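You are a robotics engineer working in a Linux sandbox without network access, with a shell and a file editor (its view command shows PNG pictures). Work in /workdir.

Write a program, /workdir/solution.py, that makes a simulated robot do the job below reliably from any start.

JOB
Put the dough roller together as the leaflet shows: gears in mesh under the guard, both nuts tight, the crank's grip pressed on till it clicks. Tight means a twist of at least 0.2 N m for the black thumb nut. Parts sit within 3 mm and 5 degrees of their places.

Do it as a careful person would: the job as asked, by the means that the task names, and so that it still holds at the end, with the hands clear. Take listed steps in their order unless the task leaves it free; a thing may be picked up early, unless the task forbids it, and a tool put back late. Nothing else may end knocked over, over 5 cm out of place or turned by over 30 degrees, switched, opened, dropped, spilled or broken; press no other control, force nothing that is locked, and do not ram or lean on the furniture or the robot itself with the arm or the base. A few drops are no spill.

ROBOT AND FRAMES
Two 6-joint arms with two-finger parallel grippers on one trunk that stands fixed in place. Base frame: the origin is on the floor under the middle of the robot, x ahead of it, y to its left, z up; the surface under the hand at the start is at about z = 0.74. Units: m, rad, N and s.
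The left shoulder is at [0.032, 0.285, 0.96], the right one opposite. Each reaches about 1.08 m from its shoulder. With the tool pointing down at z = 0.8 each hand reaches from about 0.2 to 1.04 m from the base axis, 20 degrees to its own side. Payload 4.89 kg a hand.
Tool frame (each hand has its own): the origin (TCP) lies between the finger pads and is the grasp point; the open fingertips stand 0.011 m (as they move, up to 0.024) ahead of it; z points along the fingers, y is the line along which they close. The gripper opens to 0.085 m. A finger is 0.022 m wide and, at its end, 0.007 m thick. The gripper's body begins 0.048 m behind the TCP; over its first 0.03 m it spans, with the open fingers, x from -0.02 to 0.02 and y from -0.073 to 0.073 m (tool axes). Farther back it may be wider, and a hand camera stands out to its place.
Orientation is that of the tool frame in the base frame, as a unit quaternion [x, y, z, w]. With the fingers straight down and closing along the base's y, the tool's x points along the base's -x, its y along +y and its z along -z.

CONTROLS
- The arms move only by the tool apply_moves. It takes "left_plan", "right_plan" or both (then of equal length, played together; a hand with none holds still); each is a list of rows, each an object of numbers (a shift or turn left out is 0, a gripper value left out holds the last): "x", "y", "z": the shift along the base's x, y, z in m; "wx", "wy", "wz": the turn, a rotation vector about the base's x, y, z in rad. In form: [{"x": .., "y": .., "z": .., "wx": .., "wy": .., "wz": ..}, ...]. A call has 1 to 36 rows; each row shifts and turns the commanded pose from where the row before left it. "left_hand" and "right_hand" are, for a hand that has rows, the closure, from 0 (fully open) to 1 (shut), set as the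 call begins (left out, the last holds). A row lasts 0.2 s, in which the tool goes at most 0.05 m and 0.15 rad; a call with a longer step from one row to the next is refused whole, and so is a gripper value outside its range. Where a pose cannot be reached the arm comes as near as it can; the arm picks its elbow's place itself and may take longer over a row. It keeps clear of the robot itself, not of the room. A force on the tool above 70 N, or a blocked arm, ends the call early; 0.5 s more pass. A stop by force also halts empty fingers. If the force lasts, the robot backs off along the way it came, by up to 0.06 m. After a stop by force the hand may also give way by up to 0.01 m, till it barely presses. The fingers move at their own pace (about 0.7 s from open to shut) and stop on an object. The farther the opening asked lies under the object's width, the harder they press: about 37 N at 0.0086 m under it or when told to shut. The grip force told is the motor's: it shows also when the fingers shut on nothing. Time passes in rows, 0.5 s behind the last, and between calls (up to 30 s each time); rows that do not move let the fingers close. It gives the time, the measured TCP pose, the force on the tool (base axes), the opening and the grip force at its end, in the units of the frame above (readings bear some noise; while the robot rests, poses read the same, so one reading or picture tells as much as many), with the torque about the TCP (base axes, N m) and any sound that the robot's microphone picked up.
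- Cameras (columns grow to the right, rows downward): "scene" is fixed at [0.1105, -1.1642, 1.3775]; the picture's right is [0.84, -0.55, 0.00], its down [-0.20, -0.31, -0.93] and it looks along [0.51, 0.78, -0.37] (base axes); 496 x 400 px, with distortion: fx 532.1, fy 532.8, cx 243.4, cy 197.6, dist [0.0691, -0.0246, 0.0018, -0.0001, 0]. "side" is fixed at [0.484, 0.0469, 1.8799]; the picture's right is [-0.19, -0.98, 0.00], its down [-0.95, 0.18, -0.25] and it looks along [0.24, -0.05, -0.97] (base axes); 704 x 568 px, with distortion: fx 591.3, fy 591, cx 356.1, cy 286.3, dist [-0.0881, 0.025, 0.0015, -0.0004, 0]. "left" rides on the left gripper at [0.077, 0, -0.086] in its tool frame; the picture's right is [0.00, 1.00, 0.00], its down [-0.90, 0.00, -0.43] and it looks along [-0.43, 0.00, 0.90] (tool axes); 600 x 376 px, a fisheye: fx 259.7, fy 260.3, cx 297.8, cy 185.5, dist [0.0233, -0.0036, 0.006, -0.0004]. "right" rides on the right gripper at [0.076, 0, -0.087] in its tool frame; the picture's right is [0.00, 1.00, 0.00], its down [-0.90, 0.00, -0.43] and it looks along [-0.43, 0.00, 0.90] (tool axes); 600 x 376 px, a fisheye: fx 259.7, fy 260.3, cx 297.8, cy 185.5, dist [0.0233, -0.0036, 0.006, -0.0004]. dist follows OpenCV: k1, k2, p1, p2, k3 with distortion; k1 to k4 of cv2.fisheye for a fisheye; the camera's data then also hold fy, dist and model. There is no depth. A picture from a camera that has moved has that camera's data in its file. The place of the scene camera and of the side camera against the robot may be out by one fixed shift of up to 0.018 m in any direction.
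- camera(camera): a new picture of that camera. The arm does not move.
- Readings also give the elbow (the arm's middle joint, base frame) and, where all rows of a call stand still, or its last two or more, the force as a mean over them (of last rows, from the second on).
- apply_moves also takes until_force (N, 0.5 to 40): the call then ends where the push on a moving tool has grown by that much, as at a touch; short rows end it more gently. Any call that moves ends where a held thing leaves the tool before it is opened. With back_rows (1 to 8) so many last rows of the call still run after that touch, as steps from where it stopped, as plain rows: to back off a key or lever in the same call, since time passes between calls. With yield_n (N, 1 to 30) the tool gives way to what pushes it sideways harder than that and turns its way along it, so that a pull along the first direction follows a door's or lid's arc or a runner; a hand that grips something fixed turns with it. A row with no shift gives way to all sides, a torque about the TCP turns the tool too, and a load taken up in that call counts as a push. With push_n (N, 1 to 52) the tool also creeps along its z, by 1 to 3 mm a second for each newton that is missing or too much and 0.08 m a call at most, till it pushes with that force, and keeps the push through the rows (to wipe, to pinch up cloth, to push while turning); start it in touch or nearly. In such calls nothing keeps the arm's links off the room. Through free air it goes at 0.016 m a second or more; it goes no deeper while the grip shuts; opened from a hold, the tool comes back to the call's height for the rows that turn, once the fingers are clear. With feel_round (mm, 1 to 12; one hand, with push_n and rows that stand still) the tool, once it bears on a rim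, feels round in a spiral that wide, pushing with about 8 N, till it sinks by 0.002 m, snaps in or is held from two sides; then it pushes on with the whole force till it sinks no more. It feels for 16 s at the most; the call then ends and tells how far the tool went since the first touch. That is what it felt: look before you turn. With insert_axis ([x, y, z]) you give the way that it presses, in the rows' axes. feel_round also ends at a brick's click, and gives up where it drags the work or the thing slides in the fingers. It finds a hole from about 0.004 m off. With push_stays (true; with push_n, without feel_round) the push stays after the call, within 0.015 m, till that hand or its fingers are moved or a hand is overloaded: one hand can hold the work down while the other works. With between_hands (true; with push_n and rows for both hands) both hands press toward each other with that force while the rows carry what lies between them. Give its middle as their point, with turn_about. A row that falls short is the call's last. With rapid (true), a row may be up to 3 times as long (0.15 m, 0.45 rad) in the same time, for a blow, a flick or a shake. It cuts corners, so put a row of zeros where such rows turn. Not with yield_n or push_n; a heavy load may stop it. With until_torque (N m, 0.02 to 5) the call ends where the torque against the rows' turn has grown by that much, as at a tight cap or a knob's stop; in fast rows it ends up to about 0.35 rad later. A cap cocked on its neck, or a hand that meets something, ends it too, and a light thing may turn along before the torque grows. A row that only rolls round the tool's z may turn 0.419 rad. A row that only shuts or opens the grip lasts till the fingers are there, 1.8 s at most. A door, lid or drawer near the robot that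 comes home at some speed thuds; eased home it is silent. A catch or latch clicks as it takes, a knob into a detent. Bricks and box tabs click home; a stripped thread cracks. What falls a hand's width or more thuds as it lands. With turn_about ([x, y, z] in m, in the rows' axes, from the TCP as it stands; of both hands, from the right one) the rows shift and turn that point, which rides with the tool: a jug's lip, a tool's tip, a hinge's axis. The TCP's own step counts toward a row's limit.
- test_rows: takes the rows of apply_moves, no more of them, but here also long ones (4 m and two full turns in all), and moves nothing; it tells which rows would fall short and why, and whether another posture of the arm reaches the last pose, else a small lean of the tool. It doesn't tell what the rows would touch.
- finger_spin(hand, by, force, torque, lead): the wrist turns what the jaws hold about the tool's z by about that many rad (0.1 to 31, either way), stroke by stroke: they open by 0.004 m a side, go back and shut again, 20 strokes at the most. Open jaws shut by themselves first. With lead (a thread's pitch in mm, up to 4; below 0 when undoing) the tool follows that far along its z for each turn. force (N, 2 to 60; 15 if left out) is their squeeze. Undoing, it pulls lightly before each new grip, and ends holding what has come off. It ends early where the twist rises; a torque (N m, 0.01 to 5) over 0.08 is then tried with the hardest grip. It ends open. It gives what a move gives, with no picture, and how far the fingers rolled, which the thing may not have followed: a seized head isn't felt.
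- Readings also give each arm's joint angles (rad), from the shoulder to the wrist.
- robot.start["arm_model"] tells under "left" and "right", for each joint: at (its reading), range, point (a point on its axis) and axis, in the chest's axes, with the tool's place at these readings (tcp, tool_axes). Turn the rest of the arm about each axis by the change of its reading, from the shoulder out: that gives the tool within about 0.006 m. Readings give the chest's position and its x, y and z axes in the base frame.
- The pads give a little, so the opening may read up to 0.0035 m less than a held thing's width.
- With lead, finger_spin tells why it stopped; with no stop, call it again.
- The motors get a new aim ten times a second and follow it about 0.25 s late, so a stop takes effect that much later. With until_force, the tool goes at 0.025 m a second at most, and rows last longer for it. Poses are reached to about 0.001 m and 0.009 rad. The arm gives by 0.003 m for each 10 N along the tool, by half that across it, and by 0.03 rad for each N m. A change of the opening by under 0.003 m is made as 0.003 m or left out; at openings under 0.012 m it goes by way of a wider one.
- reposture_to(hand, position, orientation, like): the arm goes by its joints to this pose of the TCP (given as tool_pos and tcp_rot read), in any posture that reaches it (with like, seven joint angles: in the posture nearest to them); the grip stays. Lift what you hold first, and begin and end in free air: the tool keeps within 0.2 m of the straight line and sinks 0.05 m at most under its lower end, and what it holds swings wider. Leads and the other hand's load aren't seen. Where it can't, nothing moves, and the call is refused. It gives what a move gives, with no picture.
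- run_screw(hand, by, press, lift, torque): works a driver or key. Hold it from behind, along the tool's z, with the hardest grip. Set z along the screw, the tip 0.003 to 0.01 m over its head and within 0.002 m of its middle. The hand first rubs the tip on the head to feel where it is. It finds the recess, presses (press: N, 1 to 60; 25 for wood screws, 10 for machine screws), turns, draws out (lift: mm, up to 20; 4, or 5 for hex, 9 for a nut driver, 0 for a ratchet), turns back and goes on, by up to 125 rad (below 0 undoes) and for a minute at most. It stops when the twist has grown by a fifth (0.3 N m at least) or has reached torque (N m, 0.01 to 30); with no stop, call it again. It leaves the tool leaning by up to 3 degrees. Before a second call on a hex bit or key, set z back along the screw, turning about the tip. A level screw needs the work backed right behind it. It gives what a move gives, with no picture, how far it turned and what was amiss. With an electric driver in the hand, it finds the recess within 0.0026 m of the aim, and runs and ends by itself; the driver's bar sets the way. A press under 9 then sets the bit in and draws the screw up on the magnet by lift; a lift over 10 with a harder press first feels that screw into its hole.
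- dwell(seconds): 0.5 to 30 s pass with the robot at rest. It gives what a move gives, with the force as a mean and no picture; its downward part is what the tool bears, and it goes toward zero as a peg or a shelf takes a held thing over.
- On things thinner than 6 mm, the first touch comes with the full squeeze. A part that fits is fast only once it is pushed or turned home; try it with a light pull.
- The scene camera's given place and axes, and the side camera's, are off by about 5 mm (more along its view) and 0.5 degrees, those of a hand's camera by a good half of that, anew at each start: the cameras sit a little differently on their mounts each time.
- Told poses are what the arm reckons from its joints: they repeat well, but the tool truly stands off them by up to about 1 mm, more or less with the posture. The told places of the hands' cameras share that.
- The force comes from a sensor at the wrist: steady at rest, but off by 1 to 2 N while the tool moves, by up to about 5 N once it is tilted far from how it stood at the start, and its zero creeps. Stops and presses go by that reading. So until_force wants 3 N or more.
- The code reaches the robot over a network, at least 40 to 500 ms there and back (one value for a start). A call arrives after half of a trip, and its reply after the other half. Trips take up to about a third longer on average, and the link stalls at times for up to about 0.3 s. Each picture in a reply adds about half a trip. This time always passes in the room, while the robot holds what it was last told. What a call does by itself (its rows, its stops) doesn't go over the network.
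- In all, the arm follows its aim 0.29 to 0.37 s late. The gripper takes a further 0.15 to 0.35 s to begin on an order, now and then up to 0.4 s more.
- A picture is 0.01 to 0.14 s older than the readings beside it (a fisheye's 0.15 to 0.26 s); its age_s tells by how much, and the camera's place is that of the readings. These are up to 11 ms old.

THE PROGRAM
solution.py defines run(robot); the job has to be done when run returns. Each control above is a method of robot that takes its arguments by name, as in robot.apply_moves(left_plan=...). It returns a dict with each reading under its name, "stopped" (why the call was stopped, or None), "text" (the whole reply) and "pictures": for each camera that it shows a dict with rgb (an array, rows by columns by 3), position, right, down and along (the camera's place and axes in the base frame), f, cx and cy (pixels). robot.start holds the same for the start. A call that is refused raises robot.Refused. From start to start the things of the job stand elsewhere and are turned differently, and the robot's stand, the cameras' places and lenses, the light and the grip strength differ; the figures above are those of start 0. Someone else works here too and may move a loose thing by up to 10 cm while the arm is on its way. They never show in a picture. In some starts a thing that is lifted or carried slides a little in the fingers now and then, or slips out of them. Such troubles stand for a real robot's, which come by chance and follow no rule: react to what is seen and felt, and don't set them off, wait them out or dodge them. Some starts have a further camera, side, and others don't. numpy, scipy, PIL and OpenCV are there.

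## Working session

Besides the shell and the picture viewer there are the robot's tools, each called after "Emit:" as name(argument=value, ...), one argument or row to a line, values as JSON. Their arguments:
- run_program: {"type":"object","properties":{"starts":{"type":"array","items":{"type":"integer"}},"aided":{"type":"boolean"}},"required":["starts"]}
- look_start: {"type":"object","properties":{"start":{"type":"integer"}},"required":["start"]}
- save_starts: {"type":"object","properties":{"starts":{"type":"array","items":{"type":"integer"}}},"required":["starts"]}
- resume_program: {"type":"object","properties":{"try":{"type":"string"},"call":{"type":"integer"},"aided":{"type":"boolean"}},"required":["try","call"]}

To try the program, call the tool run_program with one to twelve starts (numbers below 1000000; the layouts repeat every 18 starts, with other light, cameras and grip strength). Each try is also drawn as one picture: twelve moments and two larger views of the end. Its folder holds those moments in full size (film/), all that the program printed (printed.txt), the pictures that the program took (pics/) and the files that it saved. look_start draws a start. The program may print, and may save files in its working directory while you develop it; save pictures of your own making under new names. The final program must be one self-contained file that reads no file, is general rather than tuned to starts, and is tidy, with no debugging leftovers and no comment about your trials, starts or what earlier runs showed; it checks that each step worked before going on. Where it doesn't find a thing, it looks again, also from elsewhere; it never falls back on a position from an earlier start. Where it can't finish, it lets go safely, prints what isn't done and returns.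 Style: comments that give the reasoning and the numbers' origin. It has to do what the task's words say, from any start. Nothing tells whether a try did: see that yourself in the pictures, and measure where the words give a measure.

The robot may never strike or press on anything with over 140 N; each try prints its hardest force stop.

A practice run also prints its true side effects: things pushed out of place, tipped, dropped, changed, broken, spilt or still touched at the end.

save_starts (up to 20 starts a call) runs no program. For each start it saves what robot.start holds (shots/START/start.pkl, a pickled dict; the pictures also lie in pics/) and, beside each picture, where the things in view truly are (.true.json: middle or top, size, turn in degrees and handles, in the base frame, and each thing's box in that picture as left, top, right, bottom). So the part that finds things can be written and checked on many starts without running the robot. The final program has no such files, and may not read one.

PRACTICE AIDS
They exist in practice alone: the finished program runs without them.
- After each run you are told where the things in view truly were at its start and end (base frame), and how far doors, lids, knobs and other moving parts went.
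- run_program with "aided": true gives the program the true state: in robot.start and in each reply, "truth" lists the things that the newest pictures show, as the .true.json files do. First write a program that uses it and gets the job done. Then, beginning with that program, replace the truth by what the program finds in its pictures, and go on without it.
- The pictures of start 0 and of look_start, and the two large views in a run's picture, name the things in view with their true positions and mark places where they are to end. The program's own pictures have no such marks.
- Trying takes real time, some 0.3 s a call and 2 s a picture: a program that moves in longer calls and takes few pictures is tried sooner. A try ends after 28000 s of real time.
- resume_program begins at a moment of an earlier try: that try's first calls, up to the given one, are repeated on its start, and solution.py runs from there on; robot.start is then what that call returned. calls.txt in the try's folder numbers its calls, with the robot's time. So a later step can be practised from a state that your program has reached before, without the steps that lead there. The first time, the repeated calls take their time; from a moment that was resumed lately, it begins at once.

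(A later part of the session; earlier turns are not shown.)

```bash
cd /workdir && ls -la . src dev runs && wc -l src/*.py && cat src/a_base.py src/b_shape.py src/c_grip.py
```

```text
.:
total 52
drwxr-xr-x  8 agent agent  4096 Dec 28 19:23 .
drwxr-xr-x 22 root  root   4096 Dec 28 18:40 ..
drwxr-xr-x  2 agent agent  4096 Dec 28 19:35 dev
drwxr-xr-x  2 agent agent  4096 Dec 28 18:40 pics
drwxr-xr-x 14 agent agent  4096 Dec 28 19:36 runs
drwxr-xr-x 20 agent agent  4096 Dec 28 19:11 shots
-rw-r--r--  1 agent agent 20053 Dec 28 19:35 solution.py
drwxr-xr-x  2 agent agent  4096 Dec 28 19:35 src
drwxr-xr-x  3 agent agent  4096 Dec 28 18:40 start0

dev:
total 17920
drwxr-xr-x 2 agent agent    4096 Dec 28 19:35 .
drwxr-xr-x 8 agent agent    4096 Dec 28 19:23 ..
-rw-r--r-- 1 agent agent    1063 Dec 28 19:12 cam.py
-rw-r--r-- 1 agent agent    1914 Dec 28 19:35 core.py
-rw-r--r-- 1 agent agent    2156 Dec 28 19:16 explore.py
-rw-r--r-- 1 agent agent    1293 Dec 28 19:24 fit1.pkl
-rw-r--r-- 1 agent agent     765 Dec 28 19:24 fit1.py
-rw-r--r-- 1 agent agent    5275 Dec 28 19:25 fit2.pkl
-rw-r--r-- 1 agent agent    2155 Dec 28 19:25 fit2.py
-rw-r--r-- 1 agent agent    1557 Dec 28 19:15 kin0.py
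-rw-r--r-- 1 agent agent    1776 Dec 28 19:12 lib0.py
-rw-r--r-- 1 agent agent 2597278 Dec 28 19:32 m.png
-rw-r--r-- 1 agent agent 2510240 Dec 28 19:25 m2.png
-rw-r--r-- 1 agent agent 2495740 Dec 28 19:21 m3.png
-rw-r--r-- 1 agent agent    7214 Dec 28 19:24 pm.py
-rw-r--r-- 1 agent agent    1205 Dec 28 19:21 rv.py
-rw-r--r-- 1 agent agent 3638415 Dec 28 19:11 side0.png
-rw-r--r-- 1 agent agent 3453221 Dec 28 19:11 side1.png
-rw-r--r-- 1 agent agent 3563292 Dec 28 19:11 side2.png
-rw-r--r-- 1 agent agent    2430 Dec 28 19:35 survey_run.py
-rw-r--r-- 1 agent agent    3673 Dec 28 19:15 t.py
-rw-r--r-- 1 agent agent    1661 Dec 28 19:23 tri.py
-rw-r--r-- 1 agent agent     988 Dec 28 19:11 truth.py

runs:
total 56
drwxr-xr-x 14 agent agent 4096 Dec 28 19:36 .
drwxr-xr-x  8 agent agent 4096 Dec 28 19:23 ..
drwxr-xr-x  4 agent agent 4096 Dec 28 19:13 002_start0
drwxr-xr-x  4 agent agent 4096 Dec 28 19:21 003_start0
drwxr-xr-x  4 agent agent 4096 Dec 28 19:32 004_start0
drwxr-xr-x  4 agent agent 4096 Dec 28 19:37 005_start0
drwxr-xr-x  4 agent agent 4096 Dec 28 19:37 005_start1
drwxr-xr-x  4 agent agent 4096 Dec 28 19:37 005_start2
drwxr-xr-x  4 agent agent 4096 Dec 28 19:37 005_start3
drwxr-xr-x  4 agent agent 4096 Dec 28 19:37 005_start4
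drwxr-xr-x  4 agent agent 4096 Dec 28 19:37 005_start5
drwxr-xr-x  4 agent agent 4096 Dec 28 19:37 005_start6
drwxr-xr-x  4 agent agent 4096 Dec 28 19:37 005_start7
drwxr-xr-x  4 agent agent 4096 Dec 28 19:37 005_start8

src:
total 48
drwxr-xr-x 2 agent agent 4096 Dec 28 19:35 .
drwxr-xr-x 8 agent agent 4096 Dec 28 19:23 ..
-rw-r--r-- 1 agent agent 1848 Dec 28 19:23 a_base.py
-rw-r--r-- 1 agent agent 7294 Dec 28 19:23 b_shape.py
-rw-r--r-- 1 agent agent 1442 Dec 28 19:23 c_grip.py
-rw-r--r-- 1 agent agent 6514 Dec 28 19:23 d_view.py
-rw-r--r-- 1 agent agent 5127 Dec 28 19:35 e_parts.py
-rw-r--r-- 1 agent agent 7039 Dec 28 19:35 g_kin.py
   70 src/a_base.py
  147 src/b_shape.py
   32 src/c_grip.py
  120 src/d_view.py
  108 src/e_parts.py
  140 src/g_kin.py
  617 total
import itertools

import cv2
import numpy as np
from scipy import ndimage
from scipy.spatial import ConvexHull
from scipy.spatial.transform import Rotation

MM = 0.001
EX, EY, EZ = np.eye(3)
HANDS = ("left", "right")


# ---------------------------------------------------------------------------------------------
# Poses: 4 x 4 matrices, in metres
# ---------------------------------------------------------------------------------------------

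def unit(v):
    v = np.asarray(v, float)
    return v / (np.linalg.norm(v, axis=-1, keepdims=True) + 1e-12)


def pose(rotation=None, position=(0, 0, 0)):
    T = np.eye(4)
    if rotation is not None:
        T[:3, :3] = rotation
    T[:3, 3] = position
    return T


def shift(x=0.0, y=0.0, z=0.0):
    return pose(None, (x, y, z))


def turn(axis, degrees):
    return pose(cv2.Rodrigues(np.radians(degrees) * np.asarray(axis, float))[0])


def inverse(T):
    return pose(T[:3, :3].T, -T[:3, :3].T @ T[:3, 3])


def apply(T, points):
    return np.asarray(points, float) @ T[:3, :3].T + T[:3, 3]


def moved(T, by):
    return pose(T[:3, :3], T[:3, 3] + by)


def twisted(T, twist):
    """T shifted by twist[:3] and turned about its own origin by twist[3:], in the outer axes."""
    return pose(cv2.Rodrigues(np.array(twist[3:], float))[0] @ T[:3, :3], T[:3, 3] + twist[:3])


def twist_between(A, B):
    return np.r_[B[:3, 3] - A[:3, 3], Rotation.from_matrix(B[:3, :3] @ A[:3, :3].T).as_rotvec()]


def gap_between(A, B):
    """Distance (m) and angle (degrees) between two poses."""
    twist = twist_between(A, B)
    return np.linalg.norm(twist[:3]), np.degrees(np.linalg.norm(twist[3:]))


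def axes_from(z, y):
    """The rotation with this z axis whose y axis lies nearest to the given one."""
    z = unit(z)
    x = unit(np.cross(y, z))
    return np.stack([x, np.cross(z, x), z], 1)


# ---------------------------------------------------------------------------------------------
# Shapes: unions of convex solids. They are given in mm and kept in metres.
# ---------------------------------------------------------------------------------------------

def along_axis(u, v, w, axis):
    """Points from section coordinates (u, v) and a run w along the axis 'x', 'y' or 'z'."""
    u, v, w = np.broadcast_arrays(u, v, w)
    return np.stack({"x": (w, u, v), "y": (u, w, v), "z": (u, v, w)}[axis], -1) * MM


class Solid:
    """A convex body with its straight edges, its round edges and, if turned, its mantle."""

    def __init__(self, corners, lines=(), rings=(), mantle=None):
        self.corners, self.lines, self.rings, self.mantle = corners, lines, rings, mantle
        planes = ConvexHull(corners).equations
        self.planes = planes[np.unique(planes.round(5) + 0.0, axis=0, return_index=True)[1]]


def prism(section, start, end, axis="z"):
    u, v = np.array(section, float).T
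    low, high = along_axis(u, v, start, axis), along_axis(u, v, end, axis)
    before, after = unit(low - np.roll(low, 1, 0)), unit(np.roll(low, -1, 0) - low)
    sharp = (before * after).sum(1) < 0.8
    lines = [*zip(low, np.roll(low, 1, 0)), *zip(high, np.roll(high, 1, 0)),
             *zip(low[sharp], high[sharp])]
    return Solid(np.r_[low, high], lines)


def box(x0, x1, y0, y1, z0, z1):
    return prism([(x0, y0), (x1, y0), (x1, y1), (x0, y1)], z0, z1)


def rounded(x0, x1, y0, y1, radius):
    corners = [(x1 - radius, y1 - radius), (x0 + radius, y1 - radius),
               (x0 + radius, y0 + radius), (x1 - radius, y0 + radius)]
    return [(x + radius * np.cos(a), y + radius * np.sin(a))
            for k, (x, y) in enumerate(corners) for a in np.radians(90 * k + np.arange(4) * 30)]


def ring(radius, at, centre=(0, 0), axis="z"):
    return along_axis(*centre, at, axis), np.eye(3)["xyz".index(axis)], radius * MM


def lathe(profile, centre=(0, 0), axis="z", creases=(0, -1)):
    """A convex turned body from (run, radius) pairs; creases tells which of them show as edges."""
    run, radius = np.array(profile, float).T
    angle = np.arange(12)[:, None] * np.pi / 6
    corners = along_axis(centre[0] + radius * np.cos(angle), centre[1] + radius * np.sin(angle),
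                         run, axis).reshape(-1, 3)
    rings = [ring(r, w, centre, axis) for w, r in profile]
    return Solid(corners, (), [rings[k] for k in creases], rings)


def stack_planes(solids):
    """All planes as one array (solid, face, 4), padded with planes that hold everything."""
    planes = np.zeros((len(solids), max(len(s.planes) for s in solids), 4))
    planes[..., 3] = -10.0
    for row, solid in zip(planes, solids):
        row[:len(solid.planes)] = solid.planes
    return planes


class Shape:
    """Solids, plus sample points on the edges and mantles that a camera can make out."""

    def __init__(self, solids, holes=(), step=2.0):
        self.solids, self.planes = solids, stack_planes(solids)
        self.corners = np.concatenate([s.corners for s in solids])
        self.low, self.high = self.corners.min(0), self.corners.max(0)
        self.middle = (self.low + self.high) / 2
        self.radius = np.linalg.norm(self.corners - self.middle, axis=1).max()
        self.step = step * MM
        self._sample_edges(holes)
        self._sample_mantles()

    def _spread(self, length):
        count = max(1, int(length / self.step + 0.4))
        return (np.arange(count)[:, None] + 0.5) / count

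    def _ring_samples(self, centre, axis, radius):
        u, v = np.roll(axis, 1), np.roll(axis, 2)
        angle = 2 * np.pi * self._spread(max(2 * np.pi * radius, 12 * self.step))
        return np.c_[centre + radius * (np.cos(angle) * u + np.sin(angle) * v),
                     np.cos(angle) * v - np.sin(angle) * u]

    def _sample_edges(self, holes):
        straight = [np.zeros((0, 6))]
        for a, b in (line for s in self.solids for line in s.lines):
            points = a + (b - a) * self._spread(np.linalg.norm(b - a))
            straight.append(np.c_[points, np.tile(unit(b - a), (len(points), 1))])
        straight = np.concatenate(straight)
        # An edge that lies in a flat face of the union, or inside it, does not show.
        u = unit(np.cross(straight[:, 3:], (0.31, 0.52, 0.8)))
        v = np.cross(straight[:, 3:], u)
        filled = sum(self.distance(straight[:, :3] + 0.2 * MM * (np.cos(a) * u + np.sin(a) * v)) < 0
                     for a in np.arange(16) * np.pi / 8)
        rings = [r for s in self.solids for r in s.rings] + list(holes)
        self.edges = np.concatenate([straight[(filled != 8) & (filled < 14)]]
                                    + [self._ring_samples(*r) for r in rings])

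    def _sample_mantles(self):
        rows = [np.zeros((0, 8))]
        for mantle in (s.mantle for s in self.solids if s.mantle):
            for (a, axis, ra), (b, _, rb) in zip(mantle, mantle[1:]):
                run = (b - a) @ axis
                t = self._spread(abs(run))
                rows.append(np.c_[a + (b - a) * t, np.tile(axis, (len(t), 1)), ra + (rb - ra) * t,
                                  np.full(len(t), (rb - ra) / run)])
        self.mantles = np.concatenate(rows)

    def distance(self, points):
        """Distance to the nearest face plane: exact before a face, too small beside a corner."""
        flat = self.planes.reshape(-1, 4)
        heights = (flat[:, :3] @ points.T + flat[:, 3:]).reshape(*self.planes.shape[:2], -1)
        return heights.max(1).min(0)

    def outline(self, eye):
        """Points and tangents of all edges, and of the mantles' outlines as seen from eye."""
        centre, axis, radius, slope = np.split(self.mantles, [3, 6, 7], 1)
        run = ((eye - centre) * axis).sum(1, keepdims=True)
        across = eye - centre - run * axis
        cosine = (radius + slope * run) / (np.linalg.norm(across, axis=1, keepdims=True) + 1e-9)
        real = np.abs(cosine[:, 0]) < 0.98
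        u = unit(across)
        v = np.cross(axis, u) * np.sqrt(np.maximum(0, 1 - cosine ** 2))
        rows = [np.c_[centre + radius * out, unit(axis + slope * out)][real]
                for out in (cosine * u + v, cosine * u - v)]
        return np.split(np.concatenate([self.edges] + rows), 2, 1)

    def hides(self, eye, points, grow=-0.15 * MM):
        """Whether the line from eye to each point passes through the shape, grown by so much."""
        hidden = np.zeros(len(points), bool)
        sight = points - eye
        nearest = np.clip(sight @ (self.middle - eye) / (sight ** 2).sum(1), 0, 1)
        close = np.linalg.norm(eye + nearest[:, None] * sight - self.middle, axis=1) < self.radius + 0.005
        if close.any():
            flat = self.planes.reshape(-1, 4).astype(np.float32)
            rate = flat[:, :3] @ sight[close].T.astype(np.float32) + np.float32(1e-12)
            meet = -(flat[:, :3] @ eye + flat[:, 3] - grow).astype(np.float32)[:, None] / rate
            size = (*self.planes.shape[:2], -1)
            enter = np.where(rate < 0, meet, 0).reshape(size).max(1)
            leave = np.where(rate > 0, meet, 1).reshape(size).min(1)
            hidden[close] = (np.maximum(enter, 0) < np.minimum(leave, 1)).any(0)
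        return hidden


def finger_lead(opening):
    """How far the fingertips stand ahead of the TCP. The fingers swing on 57.5 mm links, which
    gives the 11 mm (open) to 24 mm (nearly shut) of the robot's description."""
    return (np.sqrt(57.5 ** 2 - (opening / MM / 2 - 5.5) ** 2) - 33.0) * MM


def link(a, b, radius, half_width):
    a, b = np.array(a, float), np.array(b, float)
    run = unit(b - a) * radius
    side = np.array([-run[1], run[0]])
    return prism([a - run + side, b + run + side, b + run - side, a - run - side], -half_width, half_width, "x")


_GRIPPERS = {}


def gripper_shape(opening):
    """The gripper in its tool frame, as it hides things from its own camera."""
    key = int(round(opening / (0.5 * MM)))
    if key not in _GRIPPERS:
        inner, tip = key / 4, finger_lead(key * 0.5 * MM) / MM
        solids = [box(-30, 30, -38, 38, -140, -66)]
        for s in (1, -1):
            solids += [box(-11, 11, s * inner, s * (inner + 7.5), tip - 37.5, tip),
                       link((s * (inner + 8), tip - 24), (s * (inner + 8), tip - 44), 6, 8),
                       link((s * (inner + 8), tip - 44), (s * (inner + 25.5), tip - 51), 6.5, 14),
                       link((s * 13, -77.5), (s * (inner + 7.5), tip - 44.5), 6, 19.5),
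                       link((s * (55 + inner / 6), -64 - inner * 0.56), (s * (inner + 25.5), tip - 51), 6, 14)]
        _GRIPPERS[key] = Shape(solids, step=6)
    return _GRIPPERS[key]
```

```bash
cd /workdir && cat src/d_view.py src/e_parts.py
```

```text
# ---------------------------------------------------------------------------------------------
# Pictures, and fitting shapes to their edges
# ---------------------------------------------------------------------------------------------

class View:
    """One picture. Its camera is the told one, corrected by the mount that was measured for it."""

    def __init__(self, name, picture, mounts, tool=None, opening=None):
        self.name, self.mounts, self.tool, self.opening = name, mounts, tool, opening
        self.rgb = np.asarray(picture["rgb"])
        axes = np.stack([picture[k] for k in ("right", "down", "along")], 1)
        self.told = pose(Rotation.from_matrix(axes).as_matrix(), picture["position"])
        self.focal = np.array([picture["f"], picture.get("fy", picture["f"])])
        self.centre = np.array([picture["cx"], picture["cy"]])
        self.dist = np.r_[picture.get("dist", ()), np.zeros(5)]
        self.fisheye = picture.get("model") == "fisheye"
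        self.slack = np.eye(4)
        self.smooth = cv2.GaussianBlur(self.rgb.astype(np.float32), (0, 0), 0.7)

    @property
    def camera(self):
        return self.told @ self.mounts[self.name] @ self.slack

    def project(self, points):
        x, y, z = np.moveaxis(apply(inverse(self.camera), points), -1, 0)
        k = self.dist
        if self.fisheye:
            radius = np.hypot(x, y) + 1e-12
            angle = np.arctan2(radius, z)
            a2 = np.minimum(angle, 1.4) ** 2
            scale = angle * (1 + a2 * (k[0] + a2 * (k[1] + a2 * (k[2] + a2 * k[3])))) / radius
            return np.stack([x * scale, y * scale], -1) * self.focal + self.centre
        x, y = x / np.maximum(z, 1e-3), y / np.maximum(z, 1e-3)
        r2 = np.minimum(x * x + y * y, 1.2)
        scale = 1 + r2 * (k[0] + r2 * (k[1] + r2 * k[4]))
        return np.stack([x * scale + 2 * k[2] * x * y + k[3] * (r2 + 2 * x * x),
                         y * scale + 2 * k[3] * x * y + k[2] * (r2 + 2 * y * y)], -1) * self.focal + self.centre

    def inside(self, pixels, margin=4):
        height, width = self.rgb.shape[:2]
        u, v = pixels[..., 0], pixels[..., 1]
        good = (u > margin) & (u < width - 1 - margin) & (v > margin) & (v < height - 1 - margin)
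        if self.fisheye:  # the lens's image circle just fills the picture's width
            good &= np.linalg.norm(pixels - self.centre, axis=-1) < 0.485 * width - margin
        return good

    def sample(self, image, pixels, how=cv2.INTER_LINEAR):
        pixels = pixels.astype(np.float32)
        return cv2.remap(image, pixels[..., 0], pixels[..., 1], how, borderMode=cv2.BORDER_REPLICATE)

    def free(self, points, others):
        """Whether points show in the picture, past the own gripper and the (shape, pose) others."""
        eye = self.camera[:3, 3]
        good = self.inside(self.project(points))
        blockers = [(shape, T, 0.3 * MM) for shape, T in others]
        if self.tool is not None:
            blockers.append((gripper_shape(self.opening), self.tool, 1.2 * MM))
        for shape, T, grow in blockers:
            back = inverse(T)
            good[good] = ~shape.hides(apply(back, eye), apply(back, points[good]), grow)
        return good

    def visible_edges(self, shape, T, others=()):
        """The shape's edge samples that show here, with their tangents, in the shape's frame."""
        eye = apply(inverse(T), self.camera[:3, 3])
        points, tangents = shape.outline(eye)
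        good = np.abs((unit(points - eye) * tangents).sum(1)) < 0.96
        good[good] = self.free(apply(T, points[good]), others)
        good[good] = ~shape.hides(eye, points[good])
        return points[good], tangents[good]

    def edge_frames(self, points, tangents):
        """Pixels, edge normals, and how far each edge moves along its normal per metre of shift."""
        pixels = self.project(points[:, None] + np.r_[np.zeros((1, 3)), 1e-5 * np.eye(3)])
        rates = (pixels[:, 1:] - pixels[:, :1]) / 1e-5
        along = unit(np.einsum("nk,nkj->nj", tangents, rates))
        normals = np.c_[-along[:, 1], along[:, 0]]
        return pixels[:, 0], normals, np.einsum("nkj,nj->nk", rates, normals)

    def find_edges(self, pixels, normals, reach):
        """The offset (px) of the likeliest edge along each normal, and its strength from 0 to 1."""
        stride = 0.5
        count = int(np.ceil((reach + 1.5) / stride))
        offsets = np.arange(-count, count + 1) * stride
        line = pixels[:, None] + offsets[:, None] * normals[:, None]
        side = 1.2 * np.c_[normals[:, 1], -normals[:, 0]][:, None]
        left, middle, right = (self.sample(self.smooth, line + s * side, cv2.INTER_CUBIC) for s in (-1, 0, 1))
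        profile = (left + middle + right) / 3
        slope = np.linalg.norm(profile[:, 2:] - profile[:, :-2], axis=2)
        sideways = np.linalg.norm(right - left, axis=2)[:, 2:-2] / 2.4
        before, here, after = slope[:, :-2], slope[:, 1:-1], slope[:, 2:]
        # An edge counts where it peaks, stands out of the grain and runs the way the model's does.
        strength = here ** 2 / (here ** 2 + 6.0 ** 2 + (2.5 * sideways) ** 2) * ((here >= before) & (here > after))
        merit = strength * (here + 1e-3) ** 0.3 * np.exp(-0.5 * (offsets[2:-2] / (0.7 * reach)) ** 2)
        pick = np.arange(len(pixels)), merit.argmax(1)
        bend = np.minimum(before[pick] - 2 * here[pick] + after[pick], -1e-6)
        fine = np.clip(0.5 * (before[pick] - after[pick]) / bend, -0.5, 0.5)
        return offsets[2:-2][pick[1]] + fine * stride, strength[pick]

    def edge_terms(self, T, edges, reach):
        """Least-squares terms of edges at pose T: base-frame points, rates, offsets and weights."""
        points = apply(T, edges[0])
        pixels, normals, rates = self.edge_frames(points, edges[1] @ T[:3, :3].T)
        return (points, rates, *self.find_edges(pixels, normals, reach))


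def twist_rows(points, rates, origin):
    return np.c_[rates, np.cross(points - origin, rates)]


def robust_step(rows, offsets, strength, scale, prior, pull):
    """A step that fits the offsets, disregarding those that stay far off (Geman-McClure weights)."""
    step = np.zeros(rows.shape[1])
    for width in (2.0 * scale, 1.4 * scale, scale, scale):
        weight = strength / (1 + ((offsets - rows @ step) / width) ** 2) ** 2
        normal = (rows.T * weight) @ rows + np.diag(prior)
        step = np.linalg.solve(normal, (rows.T * weight) @ offsets + prior * pull)
    return step, normal


# ---------------------------------------------------------------------------------------------
# The parts. All sizes (mm) were measured by fitting these shapes to close-up pictures.
# The frame's origin is on the table midway between the posts; its x runs to the gears' end.
# ---------------------------------------------------------------------------------------------

BASE_TOP, LEDGE, POST_TOP, STUD_TOP, PLATE_TOP = 14.0, 104.0, 166.0, 186.5, 174.0
POST_X, STUD_Y = 82.0, 20.0
DRIVE_AXIS, TOP_AXIS = 97.5, 133.0
HUB_FACE, CRANK_THROW, CRANK_THICKNESS = -94.0, 68.0, 9.0


def notched(side, seat, top, half_width, chamfer, x0, x1):
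    """One side of a shaft's seat: a wall with a chamfered lip and a bevel at its foot."""
    wall = [(6.4, seat), (half_width, seat), (half_width, top), (6.4 + chamfer, top), (6.4, top - chamfer)]
    bevel = [(6.4, seat), (3.0, seat), (6.4, seat + 3.4)]
    return [prism([(side * y, z) for y, z in section], x0, x1, "x") for section in (wall, bevel)]


def frame_shape():
    solids = [prism(rounded(-97.8, 129.8, -94.9, 94.9, 11.5), 0, BASE_TOP + 0.1),
              box(98.6, 113.6, -23.9, 23.9, BASE_TOP + 0.1, 28.3),
              box(118.9, 124.2, -20, 20, BASE_TOP + 0.1, 28.3)]
    for s in (1, -1):
        x0, x1 = s * 75.4, s * 88.6
        solids += [box(x0, x1, -27.85, 27.85, BASE_TOP + 0.1, 91.3),
                   lathe([(POST_TOP, 3), (STUD_TOP - 1, 3), (STUD_TOP, 2)], (s * POST_X, -s * STUD_Y), creases=(2,))]
        for t in (1, -1):
            prong = [(12.1, LEDGE), (27.85, LEDGE), (27.85, POST_TOP), (14.1, POST_TOP), (12.1, POST_TOP - 2)]
            solids += [prism([(t * y, z) for y, z in prong], x0, x1, "x"),
                       lathe([(BASE_TOP, 4.9), (26, 4.9), (29, 3.1)], (s * 45, t * 60), creases=(0, 1)),
                       *notched(t, 91.3, LEDGE, 27.85, 2, x0, x1)]
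    return Shape(solids, step=3)


def roller_shape(drive):
    """Along x as in the frame. A tooth points along z; so does a flat of the drive roller's hexagon."""
    solids = [lathe([(-71.6, 15.9), (-70.7, 16.9), (70.7, 16.9), (71.6, 15.9)], axis="x", creases=(1, 2)),
              lathe([(71.6, 6), (96.9, 6)], axis="x"),
              lathe([(HUB_FACE if drive else -92.3, 6), (-71.6, 6)], axis="x"),
              lathe([(96.9, 14), (106.9, 14)], axis="x", creases=())]
    if drive:
        corner = np.arange(6) * np.pi / 3
        solids.append(prism(5.8 * np.c_[np.cos(corner), np.sin(corner)], -114, HUB_FACE, "x"))
    tooth = np.array([(13.5, -2.6), (17, -2.3), (20.2, -0.7), (20.2, 0.7), (17, 2.3), (13.5, 2.6)])
    solids += [prism(tooth @ turn(EZ, 30 * k)[:2, :2], 96.9, 106.9, "x") for k in range(12)]
    return Shape(solids, step=2.5)


def block_shape(height, seat=None):
    solids = [box(-10.45, 10.45, -11.25, 11.25, 0, seat or height)]
    for t in (1, -1):
        solids += [box(s * 7.55, s * 10.45, t * 11.25, t * 17.15, 0, height) for s in (1, -1)]
        if seat:
            solids += notched(t, seat, height, 11.25, 2.6, -10.45, 10.45)
    return Shape(solids, step=1.5)


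def guard_shape():
    """Open below and toward -x."""
    return Shape([box(7.5, 10.5, -27.4, 27.4, 0, 146), box(-10.5, 7.5, -24.4, 24.4, 143, 146),
                  box(-10.5, 7.5, 24.4, 27.4, 0, 146), box(-10.5, 7.5, -27.4, -24.4, 0, 146)], step=3)


def plate_shape():
    return Shape([prism(rounded(-91.9, 91.9, -28, 28, 4), 0, 8)],
                 [ring(radius, z, (s * POST_X, -s * STUD_Y)) for s in (1, -1) for z, radius in ((8, 3.4), (0, 4.5))],
                 step=2.5)


def nut_shape():
    return Shape([lathe([(5, 12.95), (14.4, 12.95)]), lathe([(0, 7.8), (5, 7.8)], creases=(0,))],
                 [ring(3.5, 14.4), ring(4.0, 0)], step=1.5)


def dough_table_shape():
    return Shape([box(-64.9, 64.9, -26, 26, 0, 3), box(-64.9, 64.9, -26, 26, 95.5, 98.5),
                  box(64.9, 68.9, -26, 26, 0, 116), box(-68.9, -64.9, -26, 26, 0, 116)],
                 [ring(5.4, z, (s * 45, 0)) for s in (1, -1) for z in (0, 3)], step=3)


def crank_shape():
    """The hub's socket opens toward -z; the arm runs along x."""
    return Shape([lathe([(0, 11.95), (21.8, 11.95), (22.6, 11.15)], creases=(0, 1)),
                  box(10, 61.5, -7, 7, 0, 8.8), lathe([(0, 9), (8.8, 9)], (CRANK_THROW, 0)),
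                  lathe([(8.8, 4), (38.7, 4), (39.7, 3)], (CRANK_THROW, 0), creases=(0, 2))], step=1.5)


def grip_shape():
    """The bore opens toward -z."""
    return Shape([lathe([(0, 8.95), (32, 11.45), (49.8, 11.45), (55.9, 7.85)])], [ring(4.3, 0)], step=1.5)


def rack_shape():
    """The board under the rollers, which lie along its x."""
    return Shape([box(-75, 75, -65, 65, 0, 8)], step=5)


def plate_board_shape():
    """The board under the top plate, with a holder at its +x end."""
    return Shape([box(-150, 150, -33, 33, 0, 8), box(97, 127, -23, 23, 8, 28)], step=5)


def leaflet_shape():
    """A card that leans back, along +x, from its lower edge, with a foot behind it."""
    return Shape([prism([(0, 0), (3, 0), (144, 264), (141, 265)], -210, 210, "y"),
                  box(3, 190, -210, 210, 0, 3)], step=12)
```

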